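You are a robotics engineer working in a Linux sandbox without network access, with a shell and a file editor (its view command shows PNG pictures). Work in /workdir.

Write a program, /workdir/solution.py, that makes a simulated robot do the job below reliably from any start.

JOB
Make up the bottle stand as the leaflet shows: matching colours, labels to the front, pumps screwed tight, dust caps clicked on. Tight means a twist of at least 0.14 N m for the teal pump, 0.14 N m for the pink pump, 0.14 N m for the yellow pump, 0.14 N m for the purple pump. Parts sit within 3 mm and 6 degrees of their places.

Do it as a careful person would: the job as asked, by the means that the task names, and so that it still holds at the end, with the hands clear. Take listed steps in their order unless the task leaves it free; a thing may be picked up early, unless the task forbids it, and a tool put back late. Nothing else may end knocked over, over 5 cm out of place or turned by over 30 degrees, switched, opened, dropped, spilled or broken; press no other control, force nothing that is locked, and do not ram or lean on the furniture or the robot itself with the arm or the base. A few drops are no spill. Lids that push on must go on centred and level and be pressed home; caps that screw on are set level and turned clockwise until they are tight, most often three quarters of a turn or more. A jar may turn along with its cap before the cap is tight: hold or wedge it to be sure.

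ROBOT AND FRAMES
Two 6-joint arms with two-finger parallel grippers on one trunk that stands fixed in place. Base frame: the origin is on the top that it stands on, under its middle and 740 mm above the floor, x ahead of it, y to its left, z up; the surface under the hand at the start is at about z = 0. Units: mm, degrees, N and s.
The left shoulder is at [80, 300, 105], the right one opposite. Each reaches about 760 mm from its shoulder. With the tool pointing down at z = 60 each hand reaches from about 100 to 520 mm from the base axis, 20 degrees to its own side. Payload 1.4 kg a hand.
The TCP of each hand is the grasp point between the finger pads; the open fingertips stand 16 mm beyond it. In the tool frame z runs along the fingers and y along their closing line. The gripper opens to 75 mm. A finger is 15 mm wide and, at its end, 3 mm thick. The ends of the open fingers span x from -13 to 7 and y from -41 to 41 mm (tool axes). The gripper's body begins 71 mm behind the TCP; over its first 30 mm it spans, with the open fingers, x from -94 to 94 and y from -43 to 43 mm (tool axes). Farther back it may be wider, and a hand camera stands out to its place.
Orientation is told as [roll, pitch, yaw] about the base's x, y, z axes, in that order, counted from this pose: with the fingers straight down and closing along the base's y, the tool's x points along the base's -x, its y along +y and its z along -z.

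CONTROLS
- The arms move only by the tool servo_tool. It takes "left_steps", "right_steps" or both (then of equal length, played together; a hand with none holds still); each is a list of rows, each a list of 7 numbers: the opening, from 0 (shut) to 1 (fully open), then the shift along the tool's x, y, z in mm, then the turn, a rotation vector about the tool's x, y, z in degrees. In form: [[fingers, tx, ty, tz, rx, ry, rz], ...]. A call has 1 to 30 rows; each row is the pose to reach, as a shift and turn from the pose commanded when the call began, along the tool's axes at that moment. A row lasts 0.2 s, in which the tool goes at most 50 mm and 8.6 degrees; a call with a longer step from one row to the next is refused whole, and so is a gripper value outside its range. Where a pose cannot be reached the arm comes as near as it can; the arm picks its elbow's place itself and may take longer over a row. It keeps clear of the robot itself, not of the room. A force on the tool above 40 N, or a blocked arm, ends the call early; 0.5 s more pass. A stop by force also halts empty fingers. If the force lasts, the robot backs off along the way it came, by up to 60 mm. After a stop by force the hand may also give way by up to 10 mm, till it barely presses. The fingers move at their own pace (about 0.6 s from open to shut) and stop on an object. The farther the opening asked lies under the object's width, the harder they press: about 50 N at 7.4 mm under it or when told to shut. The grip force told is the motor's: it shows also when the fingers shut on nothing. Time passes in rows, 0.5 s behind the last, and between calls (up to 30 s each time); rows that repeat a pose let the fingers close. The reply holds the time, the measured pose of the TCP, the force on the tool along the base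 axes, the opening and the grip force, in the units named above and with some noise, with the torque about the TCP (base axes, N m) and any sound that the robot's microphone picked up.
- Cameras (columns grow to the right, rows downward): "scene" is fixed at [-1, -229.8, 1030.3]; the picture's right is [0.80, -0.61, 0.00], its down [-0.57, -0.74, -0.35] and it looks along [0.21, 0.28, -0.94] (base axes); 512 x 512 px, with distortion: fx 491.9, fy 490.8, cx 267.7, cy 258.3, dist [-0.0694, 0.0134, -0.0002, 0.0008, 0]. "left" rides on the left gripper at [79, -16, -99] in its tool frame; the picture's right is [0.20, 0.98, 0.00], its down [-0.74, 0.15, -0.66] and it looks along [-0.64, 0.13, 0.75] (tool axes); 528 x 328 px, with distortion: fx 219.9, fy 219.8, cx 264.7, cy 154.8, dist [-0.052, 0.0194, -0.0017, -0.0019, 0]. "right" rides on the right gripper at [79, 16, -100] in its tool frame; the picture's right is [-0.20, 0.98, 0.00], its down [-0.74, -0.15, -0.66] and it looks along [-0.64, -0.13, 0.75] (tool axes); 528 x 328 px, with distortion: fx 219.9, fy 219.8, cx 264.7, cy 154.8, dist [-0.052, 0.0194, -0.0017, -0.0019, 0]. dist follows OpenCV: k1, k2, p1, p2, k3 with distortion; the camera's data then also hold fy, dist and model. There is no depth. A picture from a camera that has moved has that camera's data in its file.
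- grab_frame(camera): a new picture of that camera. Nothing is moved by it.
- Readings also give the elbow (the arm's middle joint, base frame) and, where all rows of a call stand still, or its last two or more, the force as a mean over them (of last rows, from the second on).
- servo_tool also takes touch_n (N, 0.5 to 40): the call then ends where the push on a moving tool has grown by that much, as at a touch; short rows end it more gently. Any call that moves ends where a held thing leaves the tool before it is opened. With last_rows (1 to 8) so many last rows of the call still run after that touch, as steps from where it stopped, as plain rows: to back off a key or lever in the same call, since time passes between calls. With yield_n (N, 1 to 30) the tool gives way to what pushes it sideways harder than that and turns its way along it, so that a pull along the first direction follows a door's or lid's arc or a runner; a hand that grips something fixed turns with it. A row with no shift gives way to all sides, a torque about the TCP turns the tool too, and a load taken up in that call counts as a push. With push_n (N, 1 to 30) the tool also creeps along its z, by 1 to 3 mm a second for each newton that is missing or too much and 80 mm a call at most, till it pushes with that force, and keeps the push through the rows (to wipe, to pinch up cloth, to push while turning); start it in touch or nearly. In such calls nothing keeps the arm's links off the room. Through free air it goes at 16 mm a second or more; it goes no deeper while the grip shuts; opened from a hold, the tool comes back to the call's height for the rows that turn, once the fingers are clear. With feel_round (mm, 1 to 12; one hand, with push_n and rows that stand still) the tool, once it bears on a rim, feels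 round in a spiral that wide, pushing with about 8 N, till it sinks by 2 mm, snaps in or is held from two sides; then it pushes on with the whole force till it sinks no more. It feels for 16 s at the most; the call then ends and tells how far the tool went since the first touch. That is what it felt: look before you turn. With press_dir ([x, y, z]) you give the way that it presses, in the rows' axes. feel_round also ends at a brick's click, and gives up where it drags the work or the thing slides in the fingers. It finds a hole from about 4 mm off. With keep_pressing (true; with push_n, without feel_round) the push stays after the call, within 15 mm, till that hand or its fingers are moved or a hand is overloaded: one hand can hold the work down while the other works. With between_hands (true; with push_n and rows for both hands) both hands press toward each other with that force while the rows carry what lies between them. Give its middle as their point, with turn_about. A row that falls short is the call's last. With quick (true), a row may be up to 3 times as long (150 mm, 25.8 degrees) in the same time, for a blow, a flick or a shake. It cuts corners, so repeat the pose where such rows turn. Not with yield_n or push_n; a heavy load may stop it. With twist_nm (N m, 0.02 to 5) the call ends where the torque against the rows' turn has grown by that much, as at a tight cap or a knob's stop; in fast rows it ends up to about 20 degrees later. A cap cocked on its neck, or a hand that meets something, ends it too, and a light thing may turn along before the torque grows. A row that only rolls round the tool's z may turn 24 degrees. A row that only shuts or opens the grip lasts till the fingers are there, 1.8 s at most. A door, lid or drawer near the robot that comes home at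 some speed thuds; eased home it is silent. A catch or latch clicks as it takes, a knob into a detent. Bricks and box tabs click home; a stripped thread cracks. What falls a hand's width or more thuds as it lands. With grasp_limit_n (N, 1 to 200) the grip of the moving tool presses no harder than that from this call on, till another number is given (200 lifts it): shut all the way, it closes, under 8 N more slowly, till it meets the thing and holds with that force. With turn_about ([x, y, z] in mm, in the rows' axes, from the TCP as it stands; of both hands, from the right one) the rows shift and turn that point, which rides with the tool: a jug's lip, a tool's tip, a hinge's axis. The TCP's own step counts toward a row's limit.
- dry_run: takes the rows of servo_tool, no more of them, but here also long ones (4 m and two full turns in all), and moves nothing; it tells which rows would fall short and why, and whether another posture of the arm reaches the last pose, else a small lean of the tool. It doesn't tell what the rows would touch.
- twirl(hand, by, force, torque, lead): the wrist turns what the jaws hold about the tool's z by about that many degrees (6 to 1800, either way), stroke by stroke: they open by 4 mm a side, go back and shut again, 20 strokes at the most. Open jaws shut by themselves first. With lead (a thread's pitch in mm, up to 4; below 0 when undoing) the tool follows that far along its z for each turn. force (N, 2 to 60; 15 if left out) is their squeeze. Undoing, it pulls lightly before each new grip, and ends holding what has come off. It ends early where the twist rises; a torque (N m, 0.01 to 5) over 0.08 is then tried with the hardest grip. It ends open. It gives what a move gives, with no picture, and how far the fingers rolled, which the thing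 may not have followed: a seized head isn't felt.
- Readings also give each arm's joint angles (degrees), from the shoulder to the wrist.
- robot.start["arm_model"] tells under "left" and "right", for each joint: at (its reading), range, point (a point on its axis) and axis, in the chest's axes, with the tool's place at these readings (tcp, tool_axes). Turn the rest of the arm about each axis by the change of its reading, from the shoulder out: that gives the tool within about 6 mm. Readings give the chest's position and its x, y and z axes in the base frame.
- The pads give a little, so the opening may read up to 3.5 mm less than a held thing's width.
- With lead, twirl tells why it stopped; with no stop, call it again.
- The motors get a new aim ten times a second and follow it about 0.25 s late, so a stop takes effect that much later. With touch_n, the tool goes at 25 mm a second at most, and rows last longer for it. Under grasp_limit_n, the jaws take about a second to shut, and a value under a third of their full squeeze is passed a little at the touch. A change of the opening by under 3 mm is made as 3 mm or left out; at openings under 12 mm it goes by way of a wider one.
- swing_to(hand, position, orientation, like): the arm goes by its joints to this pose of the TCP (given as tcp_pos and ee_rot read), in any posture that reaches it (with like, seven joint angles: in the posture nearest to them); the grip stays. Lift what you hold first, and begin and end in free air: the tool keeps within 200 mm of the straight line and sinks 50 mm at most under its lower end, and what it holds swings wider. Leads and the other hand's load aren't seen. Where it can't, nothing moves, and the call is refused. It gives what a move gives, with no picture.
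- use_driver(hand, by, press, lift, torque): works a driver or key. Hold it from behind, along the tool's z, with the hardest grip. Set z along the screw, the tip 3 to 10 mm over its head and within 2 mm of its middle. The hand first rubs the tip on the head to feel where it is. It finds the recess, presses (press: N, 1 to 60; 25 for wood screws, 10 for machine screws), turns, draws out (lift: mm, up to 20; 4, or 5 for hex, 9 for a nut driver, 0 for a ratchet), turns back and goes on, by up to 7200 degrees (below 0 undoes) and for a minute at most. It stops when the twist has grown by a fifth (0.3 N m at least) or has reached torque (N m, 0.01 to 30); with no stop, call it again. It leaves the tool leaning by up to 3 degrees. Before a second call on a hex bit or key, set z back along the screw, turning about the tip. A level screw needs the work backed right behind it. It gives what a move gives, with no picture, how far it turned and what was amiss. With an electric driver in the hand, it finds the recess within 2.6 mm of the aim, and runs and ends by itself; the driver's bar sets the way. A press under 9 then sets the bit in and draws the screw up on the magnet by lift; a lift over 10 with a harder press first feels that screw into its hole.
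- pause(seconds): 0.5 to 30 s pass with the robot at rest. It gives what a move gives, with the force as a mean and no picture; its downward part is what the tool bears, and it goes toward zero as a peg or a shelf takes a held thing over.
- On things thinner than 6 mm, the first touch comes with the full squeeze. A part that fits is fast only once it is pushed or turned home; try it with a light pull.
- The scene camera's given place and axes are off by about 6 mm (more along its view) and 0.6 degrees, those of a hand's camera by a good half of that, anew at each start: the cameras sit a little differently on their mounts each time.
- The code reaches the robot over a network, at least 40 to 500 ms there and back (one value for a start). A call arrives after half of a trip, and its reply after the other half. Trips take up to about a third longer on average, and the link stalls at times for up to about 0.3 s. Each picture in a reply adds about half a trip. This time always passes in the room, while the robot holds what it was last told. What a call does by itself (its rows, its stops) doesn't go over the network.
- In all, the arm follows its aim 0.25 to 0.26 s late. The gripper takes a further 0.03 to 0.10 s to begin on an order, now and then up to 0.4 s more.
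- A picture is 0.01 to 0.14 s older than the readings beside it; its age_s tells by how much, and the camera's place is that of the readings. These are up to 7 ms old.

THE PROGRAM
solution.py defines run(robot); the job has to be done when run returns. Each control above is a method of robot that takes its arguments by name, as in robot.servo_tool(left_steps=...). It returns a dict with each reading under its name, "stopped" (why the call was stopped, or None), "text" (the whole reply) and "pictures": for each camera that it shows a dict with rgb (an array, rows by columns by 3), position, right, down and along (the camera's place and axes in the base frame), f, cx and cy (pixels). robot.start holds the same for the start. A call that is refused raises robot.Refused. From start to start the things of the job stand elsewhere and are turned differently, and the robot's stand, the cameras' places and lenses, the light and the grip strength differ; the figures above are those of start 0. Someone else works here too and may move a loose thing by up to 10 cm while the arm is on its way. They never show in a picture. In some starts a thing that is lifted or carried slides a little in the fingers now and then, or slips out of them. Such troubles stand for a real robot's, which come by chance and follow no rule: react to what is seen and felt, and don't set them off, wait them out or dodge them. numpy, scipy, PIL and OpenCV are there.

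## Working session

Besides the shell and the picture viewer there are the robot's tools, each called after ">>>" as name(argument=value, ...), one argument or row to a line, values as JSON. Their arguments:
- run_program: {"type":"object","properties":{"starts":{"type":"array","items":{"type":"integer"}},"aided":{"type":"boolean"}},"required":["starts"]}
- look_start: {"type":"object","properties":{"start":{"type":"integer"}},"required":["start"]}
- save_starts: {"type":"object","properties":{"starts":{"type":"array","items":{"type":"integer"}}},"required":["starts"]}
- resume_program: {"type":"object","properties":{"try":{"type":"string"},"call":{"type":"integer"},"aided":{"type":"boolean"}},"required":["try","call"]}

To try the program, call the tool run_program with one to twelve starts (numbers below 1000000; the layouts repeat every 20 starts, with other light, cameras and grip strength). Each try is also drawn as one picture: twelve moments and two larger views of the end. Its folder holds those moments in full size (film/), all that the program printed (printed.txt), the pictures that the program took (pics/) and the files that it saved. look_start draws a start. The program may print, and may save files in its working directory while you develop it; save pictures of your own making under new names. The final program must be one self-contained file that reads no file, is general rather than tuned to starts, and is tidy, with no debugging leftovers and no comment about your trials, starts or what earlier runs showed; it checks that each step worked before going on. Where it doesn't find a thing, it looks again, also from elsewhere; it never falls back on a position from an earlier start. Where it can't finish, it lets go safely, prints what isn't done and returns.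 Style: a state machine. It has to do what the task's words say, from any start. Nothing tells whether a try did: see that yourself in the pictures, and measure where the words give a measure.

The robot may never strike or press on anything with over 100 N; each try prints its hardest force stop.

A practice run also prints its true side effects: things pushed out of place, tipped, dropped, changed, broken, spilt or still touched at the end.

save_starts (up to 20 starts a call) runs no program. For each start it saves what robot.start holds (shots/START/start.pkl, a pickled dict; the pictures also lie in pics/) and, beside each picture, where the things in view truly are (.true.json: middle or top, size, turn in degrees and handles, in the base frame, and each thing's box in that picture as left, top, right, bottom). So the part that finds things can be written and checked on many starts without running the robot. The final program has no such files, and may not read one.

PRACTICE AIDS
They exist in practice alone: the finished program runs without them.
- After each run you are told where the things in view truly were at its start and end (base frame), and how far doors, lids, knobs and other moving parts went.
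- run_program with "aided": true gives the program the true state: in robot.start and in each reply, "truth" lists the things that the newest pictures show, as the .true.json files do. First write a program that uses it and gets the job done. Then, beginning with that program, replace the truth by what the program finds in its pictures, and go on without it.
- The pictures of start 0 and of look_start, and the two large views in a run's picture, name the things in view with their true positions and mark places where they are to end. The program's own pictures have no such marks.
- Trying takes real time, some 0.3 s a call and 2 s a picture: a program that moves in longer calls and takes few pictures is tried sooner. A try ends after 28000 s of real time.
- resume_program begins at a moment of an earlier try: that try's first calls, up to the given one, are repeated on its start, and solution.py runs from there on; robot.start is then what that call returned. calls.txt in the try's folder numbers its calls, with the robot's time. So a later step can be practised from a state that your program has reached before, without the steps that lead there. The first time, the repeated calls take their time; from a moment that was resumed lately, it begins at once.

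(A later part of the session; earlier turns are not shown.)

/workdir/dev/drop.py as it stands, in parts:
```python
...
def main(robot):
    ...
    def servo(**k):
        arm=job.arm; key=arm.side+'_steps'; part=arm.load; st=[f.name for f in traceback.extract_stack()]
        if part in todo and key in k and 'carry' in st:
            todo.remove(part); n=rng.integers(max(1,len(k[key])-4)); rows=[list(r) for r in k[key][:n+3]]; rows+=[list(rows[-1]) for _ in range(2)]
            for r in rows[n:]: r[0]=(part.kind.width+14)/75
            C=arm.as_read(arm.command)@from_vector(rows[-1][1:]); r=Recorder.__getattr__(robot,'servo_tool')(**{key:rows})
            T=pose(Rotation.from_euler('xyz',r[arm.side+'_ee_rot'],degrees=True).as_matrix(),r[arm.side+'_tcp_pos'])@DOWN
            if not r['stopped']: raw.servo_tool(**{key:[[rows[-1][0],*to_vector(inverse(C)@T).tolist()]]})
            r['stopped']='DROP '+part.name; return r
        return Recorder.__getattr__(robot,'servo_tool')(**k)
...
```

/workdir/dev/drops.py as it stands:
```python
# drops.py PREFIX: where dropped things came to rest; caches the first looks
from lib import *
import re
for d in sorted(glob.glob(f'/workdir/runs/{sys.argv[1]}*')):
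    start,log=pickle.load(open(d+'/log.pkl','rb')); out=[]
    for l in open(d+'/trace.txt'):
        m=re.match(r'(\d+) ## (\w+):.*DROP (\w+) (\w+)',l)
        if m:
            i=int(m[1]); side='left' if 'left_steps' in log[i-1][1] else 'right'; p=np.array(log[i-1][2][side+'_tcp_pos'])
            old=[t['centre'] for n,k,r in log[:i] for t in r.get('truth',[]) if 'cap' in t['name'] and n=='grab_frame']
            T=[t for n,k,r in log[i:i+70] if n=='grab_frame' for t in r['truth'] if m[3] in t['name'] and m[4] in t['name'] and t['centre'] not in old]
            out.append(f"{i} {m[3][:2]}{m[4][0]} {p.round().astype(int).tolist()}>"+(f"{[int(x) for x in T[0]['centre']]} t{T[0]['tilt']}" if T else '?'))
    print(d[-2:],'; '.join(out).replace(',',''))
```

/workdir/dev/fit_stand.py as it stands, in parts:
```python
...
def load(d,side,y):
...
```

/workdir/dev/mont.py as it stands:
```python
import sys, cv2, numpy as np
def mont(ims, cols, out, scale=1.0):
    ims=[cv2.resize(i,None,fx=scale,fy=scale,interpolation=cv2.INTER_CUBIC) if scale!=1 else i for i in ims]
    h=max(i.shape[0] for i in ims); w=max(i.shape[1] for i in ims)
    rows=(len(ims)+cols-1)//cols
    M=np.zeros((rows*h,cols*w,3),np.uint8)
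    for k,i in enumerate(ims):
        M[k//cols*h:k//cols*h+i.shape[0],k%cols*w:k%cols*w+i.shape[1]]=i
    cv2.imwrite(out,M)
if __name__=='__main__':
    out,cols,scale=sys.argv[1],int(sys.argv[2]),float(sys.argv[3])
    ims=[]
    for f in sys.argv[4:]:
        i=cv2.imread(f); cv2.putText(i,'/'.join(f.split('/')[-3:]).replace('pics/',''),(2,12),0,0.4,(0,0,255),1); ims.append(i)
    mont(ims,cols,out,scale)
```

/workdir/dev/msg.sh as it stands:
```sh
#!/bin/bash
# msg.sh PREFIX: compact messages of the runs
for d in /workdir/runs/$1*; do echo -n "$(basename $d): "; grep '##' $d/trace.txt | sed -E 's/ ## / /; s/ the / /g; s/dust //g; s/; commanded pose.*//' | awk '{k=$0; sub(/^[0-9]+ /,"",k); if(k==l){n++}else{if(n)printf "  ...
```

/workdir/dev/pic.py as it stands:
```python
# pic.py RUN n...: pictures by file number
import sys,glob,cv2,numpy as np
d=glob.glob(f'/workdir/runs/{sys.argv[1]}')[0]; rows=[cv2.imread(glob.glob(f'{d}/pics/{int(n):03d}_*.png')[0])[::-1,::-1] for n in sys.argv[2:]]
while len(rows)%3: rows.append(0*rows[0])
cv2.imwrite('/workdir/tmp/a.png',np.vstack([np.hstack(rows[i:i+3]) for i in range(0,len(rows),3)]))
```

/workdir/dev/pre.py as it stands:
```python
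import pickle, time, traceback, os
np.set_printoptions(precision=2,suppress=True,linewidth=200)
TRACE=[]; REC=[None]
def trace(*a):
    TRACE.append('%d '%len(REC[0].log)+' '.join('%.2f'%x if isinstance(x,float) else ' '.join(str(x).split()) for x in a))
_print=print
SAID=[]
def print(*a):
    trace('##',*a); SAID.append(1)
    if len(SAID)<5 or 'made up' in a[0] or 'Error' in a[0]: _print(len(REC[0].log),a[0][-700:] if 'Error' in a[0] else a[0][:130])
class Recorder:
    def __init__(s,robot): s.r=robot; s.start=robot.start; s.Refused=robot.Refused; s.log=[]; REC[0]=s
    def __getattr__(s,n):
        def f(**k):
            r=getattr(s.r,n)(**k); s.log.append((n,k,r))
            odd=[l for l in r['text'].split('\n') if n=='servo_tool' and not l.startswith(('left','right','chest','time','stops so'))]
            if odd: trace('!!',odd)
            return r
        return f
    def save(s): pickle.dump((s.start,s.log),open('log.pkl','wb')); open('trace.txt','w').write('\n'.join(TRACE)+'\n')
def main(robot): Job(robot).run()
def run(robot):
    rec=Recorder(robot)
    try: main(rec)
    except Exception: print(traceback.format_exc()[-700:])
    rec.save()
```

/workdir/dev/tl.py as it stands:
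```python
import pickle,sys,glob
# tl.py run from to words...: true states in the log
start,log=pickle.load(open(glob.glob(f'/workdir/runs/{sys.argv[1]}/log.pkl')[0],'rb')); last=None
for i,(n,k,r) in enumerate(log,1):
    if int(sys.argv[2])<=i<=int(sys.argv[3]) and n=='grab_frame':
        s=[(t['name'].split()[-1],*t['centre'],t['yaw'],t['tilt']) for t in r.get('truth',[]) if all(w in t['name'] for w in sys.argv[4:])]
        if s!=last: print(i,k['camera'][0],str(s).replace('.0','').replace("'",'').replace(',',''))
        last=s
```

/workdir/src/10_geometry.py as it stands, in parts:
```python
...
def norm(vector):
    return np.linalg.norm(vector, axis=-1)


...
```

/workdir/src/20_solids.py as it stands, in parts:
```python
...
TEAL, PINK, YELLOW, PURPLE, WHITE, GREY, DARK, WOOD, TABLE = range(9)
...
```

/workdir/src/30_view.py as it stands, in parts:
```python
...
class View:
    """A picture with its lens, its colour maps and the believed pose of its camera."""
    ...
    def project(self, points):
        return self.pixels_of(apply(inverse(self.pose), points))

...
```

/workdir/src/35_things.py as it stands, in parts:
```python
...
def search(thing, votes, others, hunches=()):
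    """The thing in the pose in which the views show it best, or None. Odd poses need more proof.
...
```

```bash
cd /workdir; dev/msg.sh 025 1100 | sed 's/carry: [a-z]* arm was stopped //g; s/Not done.*//'; python dev/drops.py 025; python dev/tl.py 025_start71 0 2000 leaflet | head
```

```text
025_start70:  | 187 (DROP purple bottle) | 292 (DROP pink pump) | 312 reach: no grasp takes pink pump to its place x7 | 434 (DROP cap) | 504 locate: cap is nowhere to be seen | 525 reach: cap is not where it was | 592 locate: cap is nowhere to be seen x5 | 875 
025_start71:  | 160 (DROP yellow bottle) | 179 reach: no grasp takes yellow bottle to its place | 187 reach: purple bottle is not where it was | 459 (DROP yellow pump) | 615 reach: cap is not where it was | 644 (DROP cap) x2 | 812 lower: cap catches on yellow pump | 837 reach: cap does not stand as planned for | 912 lower: cap does not go all way down | 940 press: cap does not sit as it should | 1049 reach: no grasp takes cap to its place x4 | 1146 
025_start72:  | 125 (DROP teal bottle) | 199 locate: teal bottle is nowhere to be seen | 337 lower: teal bottle does not go all way down x2 | 400 (DROP teal pump) | 642 (DROP cap) x2 | 814 lower: cap catches on teal pump | 845 reach: cap does not stand as planned for | 952 lower: cap catches on teal pump x2 | 1063 locate: stand has been moved x3 | 1131 press: stand has been moved | 1148 reach: cap does not stand as planned for x2 | 1173 press: cap does not sit as it should | 1283 lower: cap catches on teal pump | 1405 lower: cap catches on yellow pump x2 | 1500 
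025_start73:  | 191 (DROP teal bottle) | 325 (DROP teal pump) | 589 locate: cap is nowhere to be seen x2 | 671 (DROP cap) | 783 lower: cap catches on pink pump | 865 locate: cap is nowhere to be seen x2 | 1020 lower: cap catches on pink pump x2 | 1182 locate: cap is nowhere to be seen x2 | 1338 lower: cap catches on pink pump x2 | 1494 locate: cap is nowhere to be seen x2 | 1571 reach: cap does not stand as planned for | 1688 lower: cap catches on pink pump | 1695 lower: cap does not go all way down | 1709 
025_start74:  | 201 (DROP purple bottle) | 206 locate: stand has been moved x2 | 301 lower: purple bottle does not go all way down | 418 (DROP pink pump) | 438 reach: no grasp takes pink pump to its place x7 | 555 reach: cap is not where it was | 583 (DROP cap) | 680 
025_start75:  | 177 (DROP yellow bottle) | 315 (DROP teal pump) | 561 reach: teal pump is not where it was | 644 locate: teal pump is nowhere to be seen x5 | 973 pick: fingers miss teal pump | 1061 (DROP cap) | 1123 
025_start76:  | 127 (DROP teal bottle) | 231 lower: purple bottle does not go all way down x2 | 321 reach: teal bottle is not where it was | 404 (DROP teal pump) | 421 reach: no grasp takes teal pump to its place x7 | 539 (DROP cap) | 611 
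025_start77:  | 152 (DROP pink bottle) | 312 lower: pink bottle does not go all way down x2 | 382 (DROP pink pump) | 408 pick: fingers miss pink pump x2 | 565 reach: no grasp takes pink pump to its place x5 | 591 (DROP cap) | 728 lower: cap catches on yellow pump x7 | 1283 
70 187 pub [446 168 138]>[459 211 43] t0; 292 pip [310 22 200]>[384 -126 13] t89; 434 duc [401 -22 212]>[576 17 20] t0
71 160 yeb [326 3 181]>[330 102 20] t90; 459 yep [360 -234 188]>[387 -238 19] t101; 644 duc [346 -308 197]>[338 -362 93] t0; 674 duc [310 -348 172]>[353 -422 17] t180
72 125 teb [315 108 136]>[306 109 54] t90; 400 tep [361 -63 204]>[393 -73 19] t101; 642 duc [373 -19 200]>[462 -154 14] t90; 681 duc [273 -419 106]>[246 -447 14] t90
73 191 teb [353 -125 143]>[417 -86 43] t0; 325 tep [337 -467 178]>[285 -540 69] t0; 671 duc [279 -716 134]>[270 -678 14] t90
74 201 pub [418 172 171]>[490 220 20] t90; 418 pip [274 -56 218]>[315 -140 14] t90; 583 duc [363 -341 87]>[311 -372 14] t90
75 177 yeb [225 181 145]>[290 175 20] t90; 315 tep [333 42 200]>[340 -10 79] t58; 1061 duc [227 -297 98]>[227 -292 17] t0
76 127 teb [388 172 176]>[488 181 20] t90; 404 tep [373 -119 202]>[380 6 19] t101; 539 duc [341 -179 176]>[354 -210 51] t0
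77 152 pib [337 -87 174]>[152 67 20] t90; 382 pip [290 -257 214]>[359 -377 14] t90; 591 duc [374 -221 191]>[554 -286 17] t180
5 l [(leaflet 559 -213 133 -86 0)]
37 r []
39 r [(leaflet 559 -213 133 -86 0)]
51 r []
57 r [(leaflet 559 -213 133 -86 0)]
128 r []
135 r [(leaflet 559 -213 133 -86 0)]
154 r []
166 l [(leaflet 559 -213 133 -86 0)]
272 r []
```

```bash
cd /workdir; python dev/tl.py 025_start71 0 2000 leaflet | grep -v '\[\]' | awk '{k=$0; sub(/^[0-9]+ . /,"",k); if(k!=l)print p " => " $0; l=k; p=$0}'; python dev/ev.py 025_start71 | cut -c1-900; awk '$1>=590 && $1<=620' runs/025_start71/trace.txt | cut -c1-150; for r in 72 73 77; do echo == $r; grep -E 'mouth|examine dust|DROP dust|catches on|plan dust' runs/025_start$r/trace.txt | cut -c1-110 | head -38; done
```

```text
 => 5 l [(leaflet 559 -213 133 -86 0)]
976 r [(leaflet 559 -213 133 -86 0)] => 1054 r [(leaflet 577 -193 133 -87 0)]
1054 r [(leaflet 577 -193 133 -87 0)] => 1058 r [(leaflet 584 -188 133 -86 0)]
025_start71 166 yellow bottle [245 206 79]->[330.0 102.0 20.0] tilt 90; 166 purple bottle [370 117 43]->[384.0 123.0 43.0] tilt 0; 464 yellow pump [366 -342 149]->[387.0 -238.0 19.0] tilt 101; 615 cap at [343.0 -425.0 17.0] tilt 0; 649 cap at [338.0 -362.0 93.0] tilt 0; 938 cap at [207.0 121.0 15.0] tilt 93
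590 twist 0.05 26.10 [3.1 0. 1.5]
591 twist 0.05 26.10 [-0.3 0.3 0.2]
595 stroke 980.00 25.70 -0.01 [ 0.6 -0.6 0. ]
596 twist 0.07 25.70 [-1.9 -1.5 0.8]
597 twist 0.08 25.70 [-0.3 -0.3 1. ]
598 twist 0.29 25.70 [-2. -1.7 0.3]
601 stroke 1085.00 25.70 0.00 [-0.3 -0.9 0.2]
602 twist 0.53 25.70 [2. 1.4 0.9]
604 turned 1106.00 [-0.1 -0.15 0.08 -0.02 -0.05 -0.01]
607 stand [-0.59 -0.23 0.19 0.12 -0.18 0.02] 238 240
607 seat yellow pump 0.91 [ 0.28 -0.13 0.47 -0.01 0. 0. ] [0. 0. 0. 0.]
611 plan dust cap right 15.00 0.81 0
613 stand [ 0. -0. 0. -0. -0. 0.] 0 0
615 stand [ 0. 0. 0. 0. -0. 0.] 0 0
615 ## reach: the dust cap is not where it was
619 stand [ 0. -0. -0. -0. -0. 0.] 0 0
== 72
631 plan dust cap right 22.50 1.58 0
635 mouth 1 151.84 0.62 1.0086721 0.01
642 ## carry: the right arm was stopped (DROP dust cap)
655 examine dust cap [ 473.89 -151.71 12.46] 89.94 -95.01 [0. 0. 0. 0.]
661 mouth 0 262.34 0.50 1.0975875 0.33
661 mouth 1 257.41 0.60 0.8622843 0.02
661 examine dust cap [ 473.42 -151.44 13.74] 90.10 -94.50 [ 0.78 -1. 0. 0. ]
665 plan dust cap right -75.00 8.74 0
669 plan dust cap right -7.50 1.48 0
674 mouth 1 159.54 0.90 1.0276146 0.01
681 ## carry: the right arm was stopped (DROP dust cap)
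690 mouth 0 245.44 0.40 0.8877919 0.11
690 examine dust cap [ 254.96 -443. 14.08] 90.00 69.88 [0.52 0. 0. 0. ]
696 mouth 1 261.04 0.52 0.9135526 0.10
696 examine dust cap [ 255.25 -442.49 14.57] 90.00 69.24 [0.26 0. 0. 0. ]
698 mouth 0 261.45 0.52 0.8949894 0.09
700 mouth 0 259.47 0.65 0.9215516 0.01
702 mouth 0 258.52 0.65 0.9316642 0.02
706 plan dust cap right 52.50 4.83 0
712 mouth 1 254.94 0.82 1.0322496 0.02
712 mouth 1 255.66 0.80 1.0525665 0.01
712 mouth 1 259.31 0.79 1.0496614 0.02
712 examine dust cap [ 263.11 -414.49 16.85] 0.00 0.00 [ 0. -2.92 0. 0. ]
716 plan dust cap right -75.00 8.77 0
720 mouth 1 161.68 0.62 1.1162602 0.14
814 ## lower: the dust cap catches on the teal pump
831 mouth 0 265.47 0.58 0.9501255 0.02
831 mouth 1 265.39 0.49 1.087316 0.33
831 examine dust cap [ 483.87 -152.61 12.35] 89.59 -94.74 [-0.1 -1. 0. 0. ]
841 plan dust cap right -75.00 11.36 0
849 mouth 0 264.52 0.42 0.9371987 0.12
851 mouth 0 264.75 0.42 0.93433976 0.11
853 mouth 0 264.80 0.42 0.95131814 0.11
857 plan dust cap right -75.00 9.78 0
860 mouth 1 160.13 0.61 1.0862294 0.18
952 ## lower: the dust cap catches on the teal pump
1045 ## lower: the dust cap catches on the teal pump
1093 mouth 0 257.17 0.55 1.0595775 0.31
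== 73
663 plan dust cap right 7.50 0.71 0
665 mouth 1 161.56 0.77 1.0253707 0.02
671 ## carry: the right arm was stopped (DROP dust cap)
680 examine dust cap [ 279.26 -686.82 13.56] 90.00 -130.53 [0. 0. 0. 0.]
686 mouth 1 267.05 0.34 1.0807971 0.17
686 mouth 1 266.63 0.38 1.0899702 0.09
686 examine dust cap [ 279.97 -686.92 13.1 ] 90.62 -130.07 [ 0. -2. 0. 0.]
690 plan dust cap right 67.50 8.13 0
694 plan dust cap right 67.50 8.13 0
783 ## lower: the dust cap catches on the pink pump
800 mouth 0 263.60 0.35 1.1432235 0.14
800 mouth 0 264.67 0.38 1.1164509 0.14
800 examine dust cap [ 277. -688.96 13.97] 89.98 -131.23 [ 0. -2. 0. 0.]
939 plan dust cap right 67.50 7.29 0
1020 ## lower: the dust cap catches on the pink pump
1100 ## lower: the dust cap catches on the pink pump
1117 mouth 0 266.74 0.35 1.1263944 0.17
1117 mouth 0 267.70 0.39 1.1291417 0.11
1117 examine dust cap [ 280.97 -690.26 14. ] 89.92 -130.47 [ 0. -2. 0. 0.]
1256 plan dust cap right 75.00 8.57 0
1338 ## lower: the dust cap catches on the pink pump
1413 ## lower: the dust cap catches on the pink pump
1430 mouth 0 262.89 0.79 1.0144496 0.14
1430 mouth 0 262.89 0.79 1.009768 0.14
1430 examine dust cap [ 291.17 -697.34 16.22] 67.20 -153.48 [ 0. -1.44 0. 0. ]
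1568 plan dust cap right 30.00 3.26 0
1571 mouth 1 176.02 0.32 1.0066081 0.12
1577 plan dust cap right 45.00 4.03 0
1688 ## lower: the dust cap catches on the pink pump
== 77
579 plan dust cap right 7.50 0.76 0
583 mouth 1 154.95 0.76 1.026477 0.02
591 ## carry: the right arm was stopped (DROP dust cap)
600 examine dust cap [ 559.65 -292.93 16.85] 0.00 0.00 [0. 0. 0. 0.]
607 mouth 1 253.51 0.80 0.7825414 0.11
607 mouth 1 256.80 0.68 0.96035635 0.05
607 mouth 1 255.78 0.80 0.6146499 0.15
607 examine dust cap [ 560.63 -292.66 16.35] 180.00 -5.92 [1.8 0. 0. 0. ]
611 plan dust cap right 150.00 17.63 16
615 plan dust cap right 150.00 17.63 16
620 mouth 0 159.33 0.98 0.8562586 0.11
643 mouth 0 251.08 0.59 1.0346637 0.16
643 mouth 1 278.07 0.49 0.92037535 0.11
643 examine dust cap [136.91 -19.74 13.82] 90.00 -119.59 [ 0.2 -0.95 0. 0. ]
645 mouth 1 259.10 0.66 1.0479348 0.08
649 plan dust cap right -60.00 5.32 0
651 mouth 1 142.24 0.81 1.12301 0.10
728 ## lower: the dust cap catches on the yellow pump
748 mouth 0 262.90 0.63 1.0799088 0.10
748 mouth 1 264.70 0.47 0.85845906 0.15
748 examine dust cap [137.99 -19.84 13.37] 91.77 -118.07 [ 0.82 -1. 0. 0. ]
752 plan dust cap right -60.00 5.52 0
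754 mouth 1 145.80 0.79 1.1175072 0.07
831 ## lower: the dust cap catches on the yellow pump
904 ## lower: the dust cap catches on the yellow pump
923 mouth 0 261.23 0.63 1.0633652 0.12
923 mouth 1 264.78 0.47 0.8600534 0.12
923 examine dust cap [137.35 -20.82 13.53] 90.66 -116.52 [ 0.8 -1. 0. 0. ]
927 plan dust cap right -60.00 5.47 0
929 mouth 1 148.85 0.80 1.1160305 0.08
1010 ## lower: the dust cap catches on the yellow pump
1084 ## lower: the dust cap catches on the yellow pump
1103 mouth 0 267.31 0.45 0.8694054 0.09
1103 mouth 1 261.37 0.60 1.0317304 0.16
1103 examine dust cap [146.01 -24.72 13.76] 93.20 -118.60 [ 0.71 -0.92 0. 0. ]
1107 plan dust cap right -67.50 6.20 0
1109 mouth 1 152.36 0.71 1.0929755 0.10
1190 ## lower: the dust cap catches on the yellow pump
```

```bash
cd /workdir; awk '$1>=936 && $1<=1062' runs/025_start71/trace.txt | grep -v 'stand\|mouth' | cut -c1-150; cd dev; export OMP_NUM_THREADS=1; python pic.py 025_start71 $(ls ../runs/025_start71/pics | grep png | awk -F_ '$1+0>1000 {print $1+0}' | sort -n | awk 'NR%4==0' | head -12)
```

```text
936 seat dust cap 0.43 [ 0.57 -0.57 1.96 -0.04 -0.06 -0. ] [0. 0. 0. 0.]
938 seat dust cap 0.25 [ 0.2 -0.38 1.25 -0. -0.05 -0. ] [0. 0. 0. 0.]
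940 seat dust cap 0.32 [ 0.01 0.36 0.77 0.04 -0. 0. ] [0. 0. 0. 0.]
940 ## press: the dust cap does not sit as it should
948 examine dust cap [ 487.94 -261.51 13.71] 90.00 93.88 [0. 0. 0. 0.]
1023 examine dust cap [142.31 258.61 14.67] 89.10 -148.89 [ 0. -0.26 0. 0. ]
1025 confirm dust cap 0.77 [ 0.07 -0.34 1.97 -0.85 -0.04 0.01] [ 0. -0.26 0. 0. ]
1027 confirm dust cap 0.76 [-0.03 0.15 -0.33 -0.1 0. 0. ] [-0.26 -1. 0. 0. ]
1049 ## reach: no grasp takes the dust cap to its place
1058 examine leaflet [ 700. -154.01 132.5 ] 0.00 0.00 [0. 0. 0. 0.]
```

View /workdir/tmp/a.png

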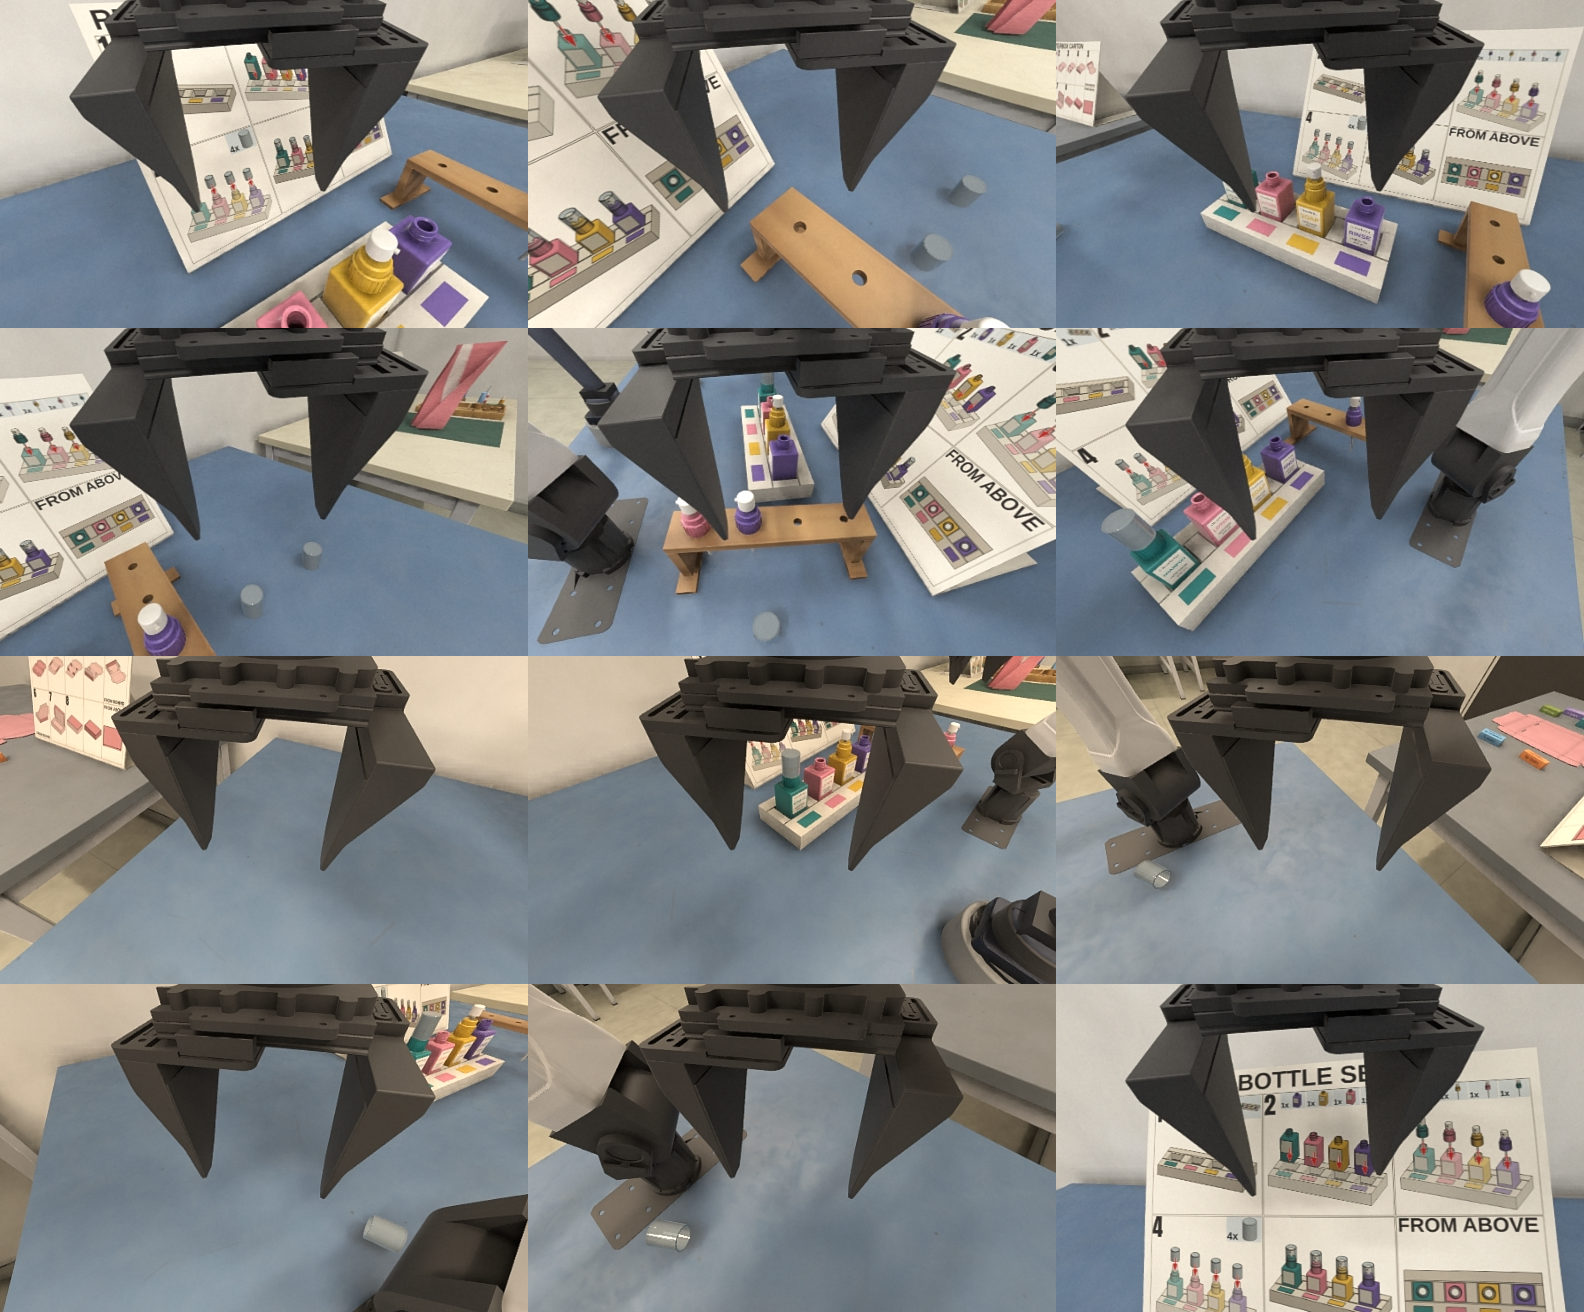

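```bash
cd /workdir; python - <<'E'
import glob,re
for f in sorted(glob.glob('/workdir/runs/02[235]*/trace.txt')):
    out=[];name=''
    for l in open(f):
        if ' plan ' in l: name=l.split()[3][0]; k=0
        if ' load ' in l:
            v=[float(x) for x in re.search(r'\[(.*?)\]',l).group(1).split()]; k+=1
            if v[2]<-1.8 and k<4: out.append('%s%d:%.0f'%(name,k,v[2]))
    print(f.split('/')[-2],*out)
E
cat > dev/t43.py <<'E'
# close views of fallen caps, cut out by the true box
import pickle,glob,cv2,numpy as np,sys
ims=[]
for f in sorted(glob.glob('/workdir/runs/025*/log.pkl')):
    start,log=pickle.load(open(f,'rb')); c=0
    for i,(n,k,r) in enumerate(log,1):
        if n!='grab_frame' or k['camera']=='scene': continue
        p=r['pictures'][k['camera']]
        for t in r['truth']:
            if 'cap' in t['name'] and 80<t['tilt']<100 and t['centre'][2]<20 and np.linalg.norm(np.array(t['centre'])-p['position'])<290:
                if not c: print(t)
                c+=1
    print(f,c)
E
python dev/t43.py | cut -c1-400 | head -4
```

```text
022_start41
022_start42 b2:-6 p2:-3
022_start43 b2:-4
022_start44
022_start45
022_start47
022_start51
022_start52 b3:-13
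022_start53
022_start54 b1:-13 b2:-4
023_start55
023_start56
023_start57
023_start58 b1:-9
023_start59 c2:-3
023_start60
025_start70
025_start71 b2:-4 c2:-9
025_start72 c2:-3
025_start73
025_start74
025_start75
025_start76 b2:-6
025_start77 b2:-18 c1:-13
/workdir/runs/025_start70/log.pkl 0
{'name': 'dust cap', 'centre': [125.0, 7.0, 14.0], 'size': [28.0, 28.0, 33.0], 'yaw': -30.0, 'tilt': 90, 'foot_top_z': [-2.0, 29.0]}
/workdir/runs/025_start71/log.pkl 18
{'name': 'dust cap', 'centre': [462.0, -154.0, 14.0], 'size': [28.0, 28.0, 33.0], 'yaw': -4.0, 'tilt': 90, 'foot_top_z': [-2.0, 29.0]}
```

```bash
cd /workdir/dev; cat > t43.py <<'E'
# close views of fallen caps
from lib import *
ims=[]; keep=[]
for f in sorted(glob.glob('/workdir/runs/025*/log.pkl')):
    start,log=pickle.load(open(f,'rb')); got=[]
    for i,(n,k,r) in enumerate(log,1):
        if n=='servo_tool': rd=r
        if n!='grab_frame' or k['camera']=='scene': continue
        p=r['pictures'][k['camera']]
        for t in r['truth']:
            if 'cap' in t['name'] and 80<t['tilt']<100 and t['centre'][2]<20 and norm(np.array(t['centre'])-p['position'])<300:
                v=View(p); u=v.project(np.array(t['centre'])); m=cv2.GaussianBlur(v.colours[GREY].astype(np.float32),(0,0),8)*cv2.GaussianBlur(v.colours[TABLE].astype(np.float32),(0,0),25)
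                yy,xx=np.mgrid[:328,:528]; m*=np.exp(-((xx-u[0])**2+(yy-u[1])**2)/2/30**2); y,x=np.unravel_index(m.argmax(),m.shape); h=int(7000/norm(np.array(t['centre'])-p['position']))
                im=cv2.resize(cv2.getRectSubPix(np.asarray(p['rgb'],np.uint8),(2*h,2*h),(float(x),float(y))),(128,128),interpolation=cv2.INTER_CUBIC)[::-1,::-1,::-1].copy()
                cv2.putText(im,f'{f[-10:-8]}:{i}',(1,10),0,.35,(0,255,255)); got.append(im)
    ims+=got[:14]
mont(ims,12,'/workdir/tmp/a.png')
E
python t43.py
```

```text
(no output)
```

View /workdir/tmp/a.png

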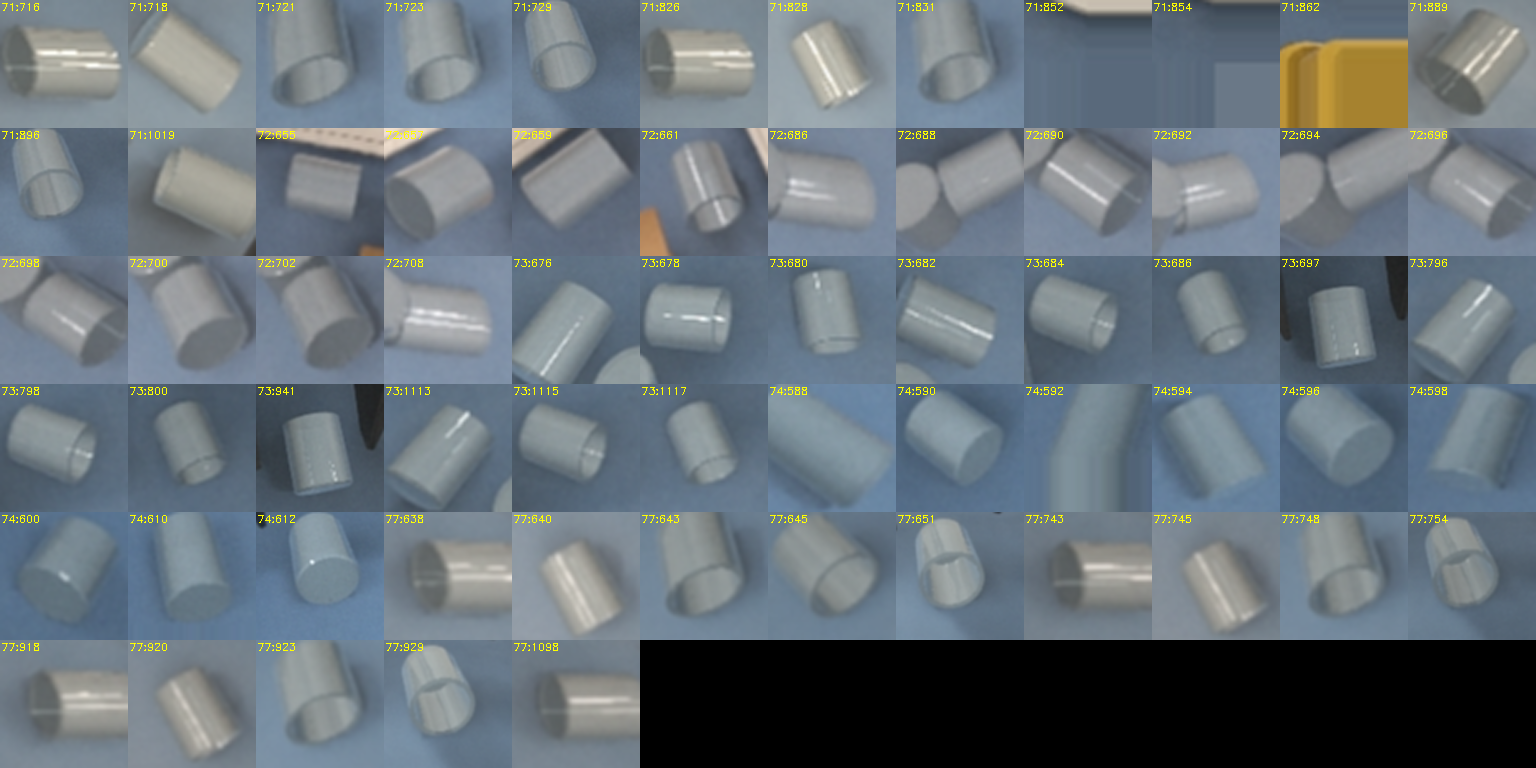

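```bash
cd /workdir; t(){ echo "== $1"; awk -v a=$2 -v b=$3 '$1>=a && $1<=b' runs/025_start$1/trace.txt | grep -v "${4:-zzz}" | cut -c1-135; }; t 74 201 262 'zzz' | grep -B2 -A1 moved; t 74 270 312 stand; t 72 312 362 stand; t 76 212 258 stand; t 77 290 350 stand; t 73 520 590 'stand\|twist\|stroke'
```

```text
201 ## carry: the left arm was stopped (DROP purple bottle)
206 stand [ -5.71 -13.56 -6.95 -0.38 0.32 0.17] 104 106
206 ## locate: the stand has been moved
210 stand [ 0.58 -5.16 -6.54 -0.05 -0.34 -0.03] 45 53
--
247 stand [ -5.37 -4.49 -13.05 0.34 -0.48 -0.29] 44 92
249 stand [ 5.75 13.5 0.05 -0.05 -0.07 -0.08] 157 157
249 ## locate: the stand has been moved
253 stand [-0.35 0.91 0.85 -0.24 0.45 0.09] 81 109
== 74
274 load [-0. -0.16 -0.28 0. 0. 0. ] 76 93 39.40 90.20
274 carry 0.50 0.50
276 load [-0. 0.02 0.02 0. 0. 0. ] 72 93 39.40 90.17
278 down 0.46 [-0.1 1.5 3.4]
285 plan purple bottle left 52.50 5.57 0
287 confirm purple bottle 0.84 [-0.55 0.94 -1.69 0.2 -0. 0. ] [ 7.53 0. 0. -1.01]
292 load [-0. -0.11 1.23 0. -0. 0. ] 55 110 39.40 90.28
292 carry 4.00 4.00
295 load [ 0. 0.06 -0.79 -0. -0. -0. ] 63 110 39.40 1.22
297 load [ 0. 0. -0.02 -0. -0. -0. ] 61 110 39.40 0.86
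300 catch 23 0.00 0.00 0.00 0.32 -0.63 17.22 [-0.7 0.7 2.7]
301 ## lower: the purple bottle does not go all the way down
304 load [ 0. 0.01 0.01 0. -0. -0. ] 65 110 39.40 0.31
304 carry 1.66 1.66
307 load [ 0. -0.1 0.17 -0. 0. 0. ] 53 110 39.40 89.31
309 down 0.97 [0.3 0. 1.5]
== 72
312 load [-0. -0.63 0.11 0. 0. 0. ] 40 52 39.40 90.19
314 down -0.92 [0.4 0.2 1.8]
321 plan teal bottle left 52.50 4.57 0
323 confirm teal bottle 0.84 [ 0.84 -0.07 -0.77 -0. -0.69 -0. ] [ 1.32 0. 0. -3.94]
328 load [ 0. -0.32 0.74 -0. -0. -0. ] 55 69 39.40 90.10
328 carry 2.94 2.94
331 load [ 0. -0.13 0.3 -0. -0. 0. ] 39 69 39.40 0.69
333 load [ 0. -0.04 -0.14 0. -0. -0. ] 44 71 39.40 0.12
336 catch 23 0.00 0.00 0.00 0.00 0.65 17.88 [0.1 2.6 6. ]
337 ## lower: the teal bottle does not go all the way down
340 load [ 0. 0.06 0.23 -0. -0. -0. ] 43 70 39.40 0.38
340 carry 2.94 2.94
342 load [ 0. -0.03 -0.07 -0. -0. -0. ] 40 69 39.40 0.23
344 load [ 0. 0.04 -0.19 -0. -0. -0. ] 39 69 39.40 0.17
347 catch 23 0.00 0.00 0.00 0.53 0.74 18.45 [-0.2 1.6 3.9]
348 ## lower: the teal bottle does not go all the way down
351 load [ 0. -0.01 0.24 -0. -0. -0. ] 40 69 39.40 0.60
351 carry 1.65 1.65
354 load [-0. 0.07 0.38 -0. 0. -0. ] 48 69 39.40 89.47
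356 down 1.05 [0.3 0.9 1.2]
== 76
218 load [-0. -0.27 -0.47 -0. 0. -0. ] 67 109 40.10 0.03
218 carry 2.08 2.08
221 load [-0. -0.1 0.01 -0. 0. -0. ] 66 109 39.40 0.75
223 load [-0. 0.02 -0.04 -0. 0. -0. ] 67 109 39.40 0.16
229 catch 23 0.00 0.00 0.00 1.10 0.03 15.26 [ 1.2 -1.1 0.7]
231 ## lower: the purple bottle does not go all the way down
234 load [-0. -0.08 0.25 -0. 0. -0. ] 64 109 39.40 0.49
234 carry 2.13 2.13
236 load [-0. 0.02 0.04 -0. 0. -0. ] 67 109 39.40 0.20
238 load [-0. 0.01 0.01 -0. 0. -0. ] 67 109 39.40 0.29
240 catch 23 0.00 0.00 0.00 1.15 -0.03 16.15 [-0.2 0.4 1.4]
242 ## lower: the purple bottle does not go all the way down
245 load [-0. -0.06 -0.04 -0. 0. -0. ] 64 109 39.40 0.66
245 carry 1.00 1.00
247 load [-0. 0.14 0.04 0. 0. -0. ] 67 109 39.40 0.14
249 down 5.82 [1.2 1.2 3.9]
257 plan teal bottle left 135.00 26.66 128
== 77
291 plan pink bottle left 52.50 5.60 0
295 confirm pink bottle 0.85 [-0.19 1.9 -1.17 0.49 -0. 0. ] [ 7.81 -0.94 0. 0. ]
300 load [ 0. -0.15 0.06 0. 0. 0. ] 69 118 39.30 90.09
300 carry 4.00 4.00
303 load [ 0. 0.01 0.73 -0. -0. -0. ] 71 118 39.30 0.40
305 load [ 0. 0.03 0.01 -0. -0. 0. ] 69 118 39.30 0.30
311 catch 23 0.00 0.00 0.00 0.70 -0.49 18.01 [-0.7 -2.6 1.9]
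312 ## lower: the pink bottle does not go all the way down
315 load [ 0. 0. 0.01 -0. -0. -0. ] 69 118 39.30 0.30
315 carry 1.68 1.68
318 load [ 0. -0.03 0.19 0. 0. 0. ] 82 118 39.30 89.03
320 down -0.02 [0.1 0.4 0.2]
327 plan pink bottle left 52.50 5.59 0
331 confirm pink bottle 0.86 [ 0.12 -0.08 -0.11 0.16 -0. 0. ] [ 9.52 -0.94 0. 0. ]
337 load [-0. -0.24 0.22 0. -0. 0. ] 85 119 39.30 90.09
337 carry 4.02 4.02
340 load [ 0. 0.04 0.06 -0. -0. -0. ] 68 118 39.30 0.30
342 load [ 0. 0.03 -0.03 -0. -0. -0. ] 70 118 39.30 0.29
348 catch 23 0.00 0.00 0.00 0.91 -0.86 19.00 [-0.7 -0.3 1.3]
349 ## lower: the pink bottle does not go all the way down
== 73
522 turned 1127.00 [-0.08 0.15 -0.11 -0.01 0.03 0.1 ]
525 seat pink pump 0.93 [ 0.29 0.16 0.21 -0.02 0.01 -0. ] [0. 0. 0. 0.]
589 ## locate: the dust cap is nowhere to be seen
```

```bash
cd /workdir; ls; wc -l src/*; ls dev; cat dev/build.sh; ls runs | tail -30
```

```text
dev
pics
runs
shots
solution.py
src
start0
tmp
   170 src/10_geometry.py
   117 src/20_solids.py
    80 src/25_shapes.py
   224 src/30_view.py
   327 src/35_things.py
    69 src/40_calibration.py
   153 src/50_arm.py
   151 src/55_clearance.py
   283 src/60_cell.py
   187 src/65_planning.py
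   505 src/70_job.py
     2 src/90_main.py
  2268 total
all.sh
base.py
build.sh
cache.py
cache2.py
cal1.py
cal2.py
cal3.py
calib.py
col1.py
crop.py
drop.py
drops.py
e1.py
e10.py
e11.py
e12.py
e13.py
e14.py
e15.py
e16.py
e17.py
e18.py
e19.py
e2.py
e20.py
e21.py
e22.py
e23.py
e3.py
e4.py
e5.py
e6.py
e7.py
e8.py
e9.py
ed.py
ev.py
fit_finger.py
fit_parts.py
fit_stand.py
last.py
lg.py
lib.py
mock.py
mont.py
msg.sh
pic.py
pre.py
rc.py
rp.py
shapefit.py
sk.py
sl.py
sync.py
sync2.py
t1.py
t10.py
t11.py
t12.py
t13.py
t14.py
t15.py
t16.py
t17.py
t18.py
t19.py
t2.py
t20.py
t21.py
t22.py
t23.py
t24.py
t25.py
t26.py
t27.py
t28.py
t29.py
t3.py
t30.py
t31.py
t32.py
t33.py
t34.py
t35.py
t36.py
t37.py
t38.py
t39.py
t4.py
t40.py
t41.py
t42.py
t43.py
t5.py
t6.py
t7.py
t8.py
t9.py
tl.py
vis0.py
vis1.py
#!/bin/bash
# build.sh: the real program (trace lines dropped); build.sh dev [extra.py]: with recorder and trace
cd /workdir
if [ -n "$1" ]; then shift; cat src/[0-8]*.py dev/pre.py "$@" > solution.py; else cat src/*.py | grep -v 'trace(' > solution.py; fi
python -c "import ast;ast.parse(open('/workdir/solution.py').read())"
022_start45
022_start47
022_start49
022_start51
022_start52
022_start53
022_start54
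022_start55
023_start55
023_start56
023_start57
023_start58
023_start59
023_start60
024_start61
024_start62
024_start63
024_start64
024_start65
024_start66
024_start67
024_start69
025_start70
025_start71
025_start72
025_start73
025_start74
025_start75
025_start76
025_start77
```

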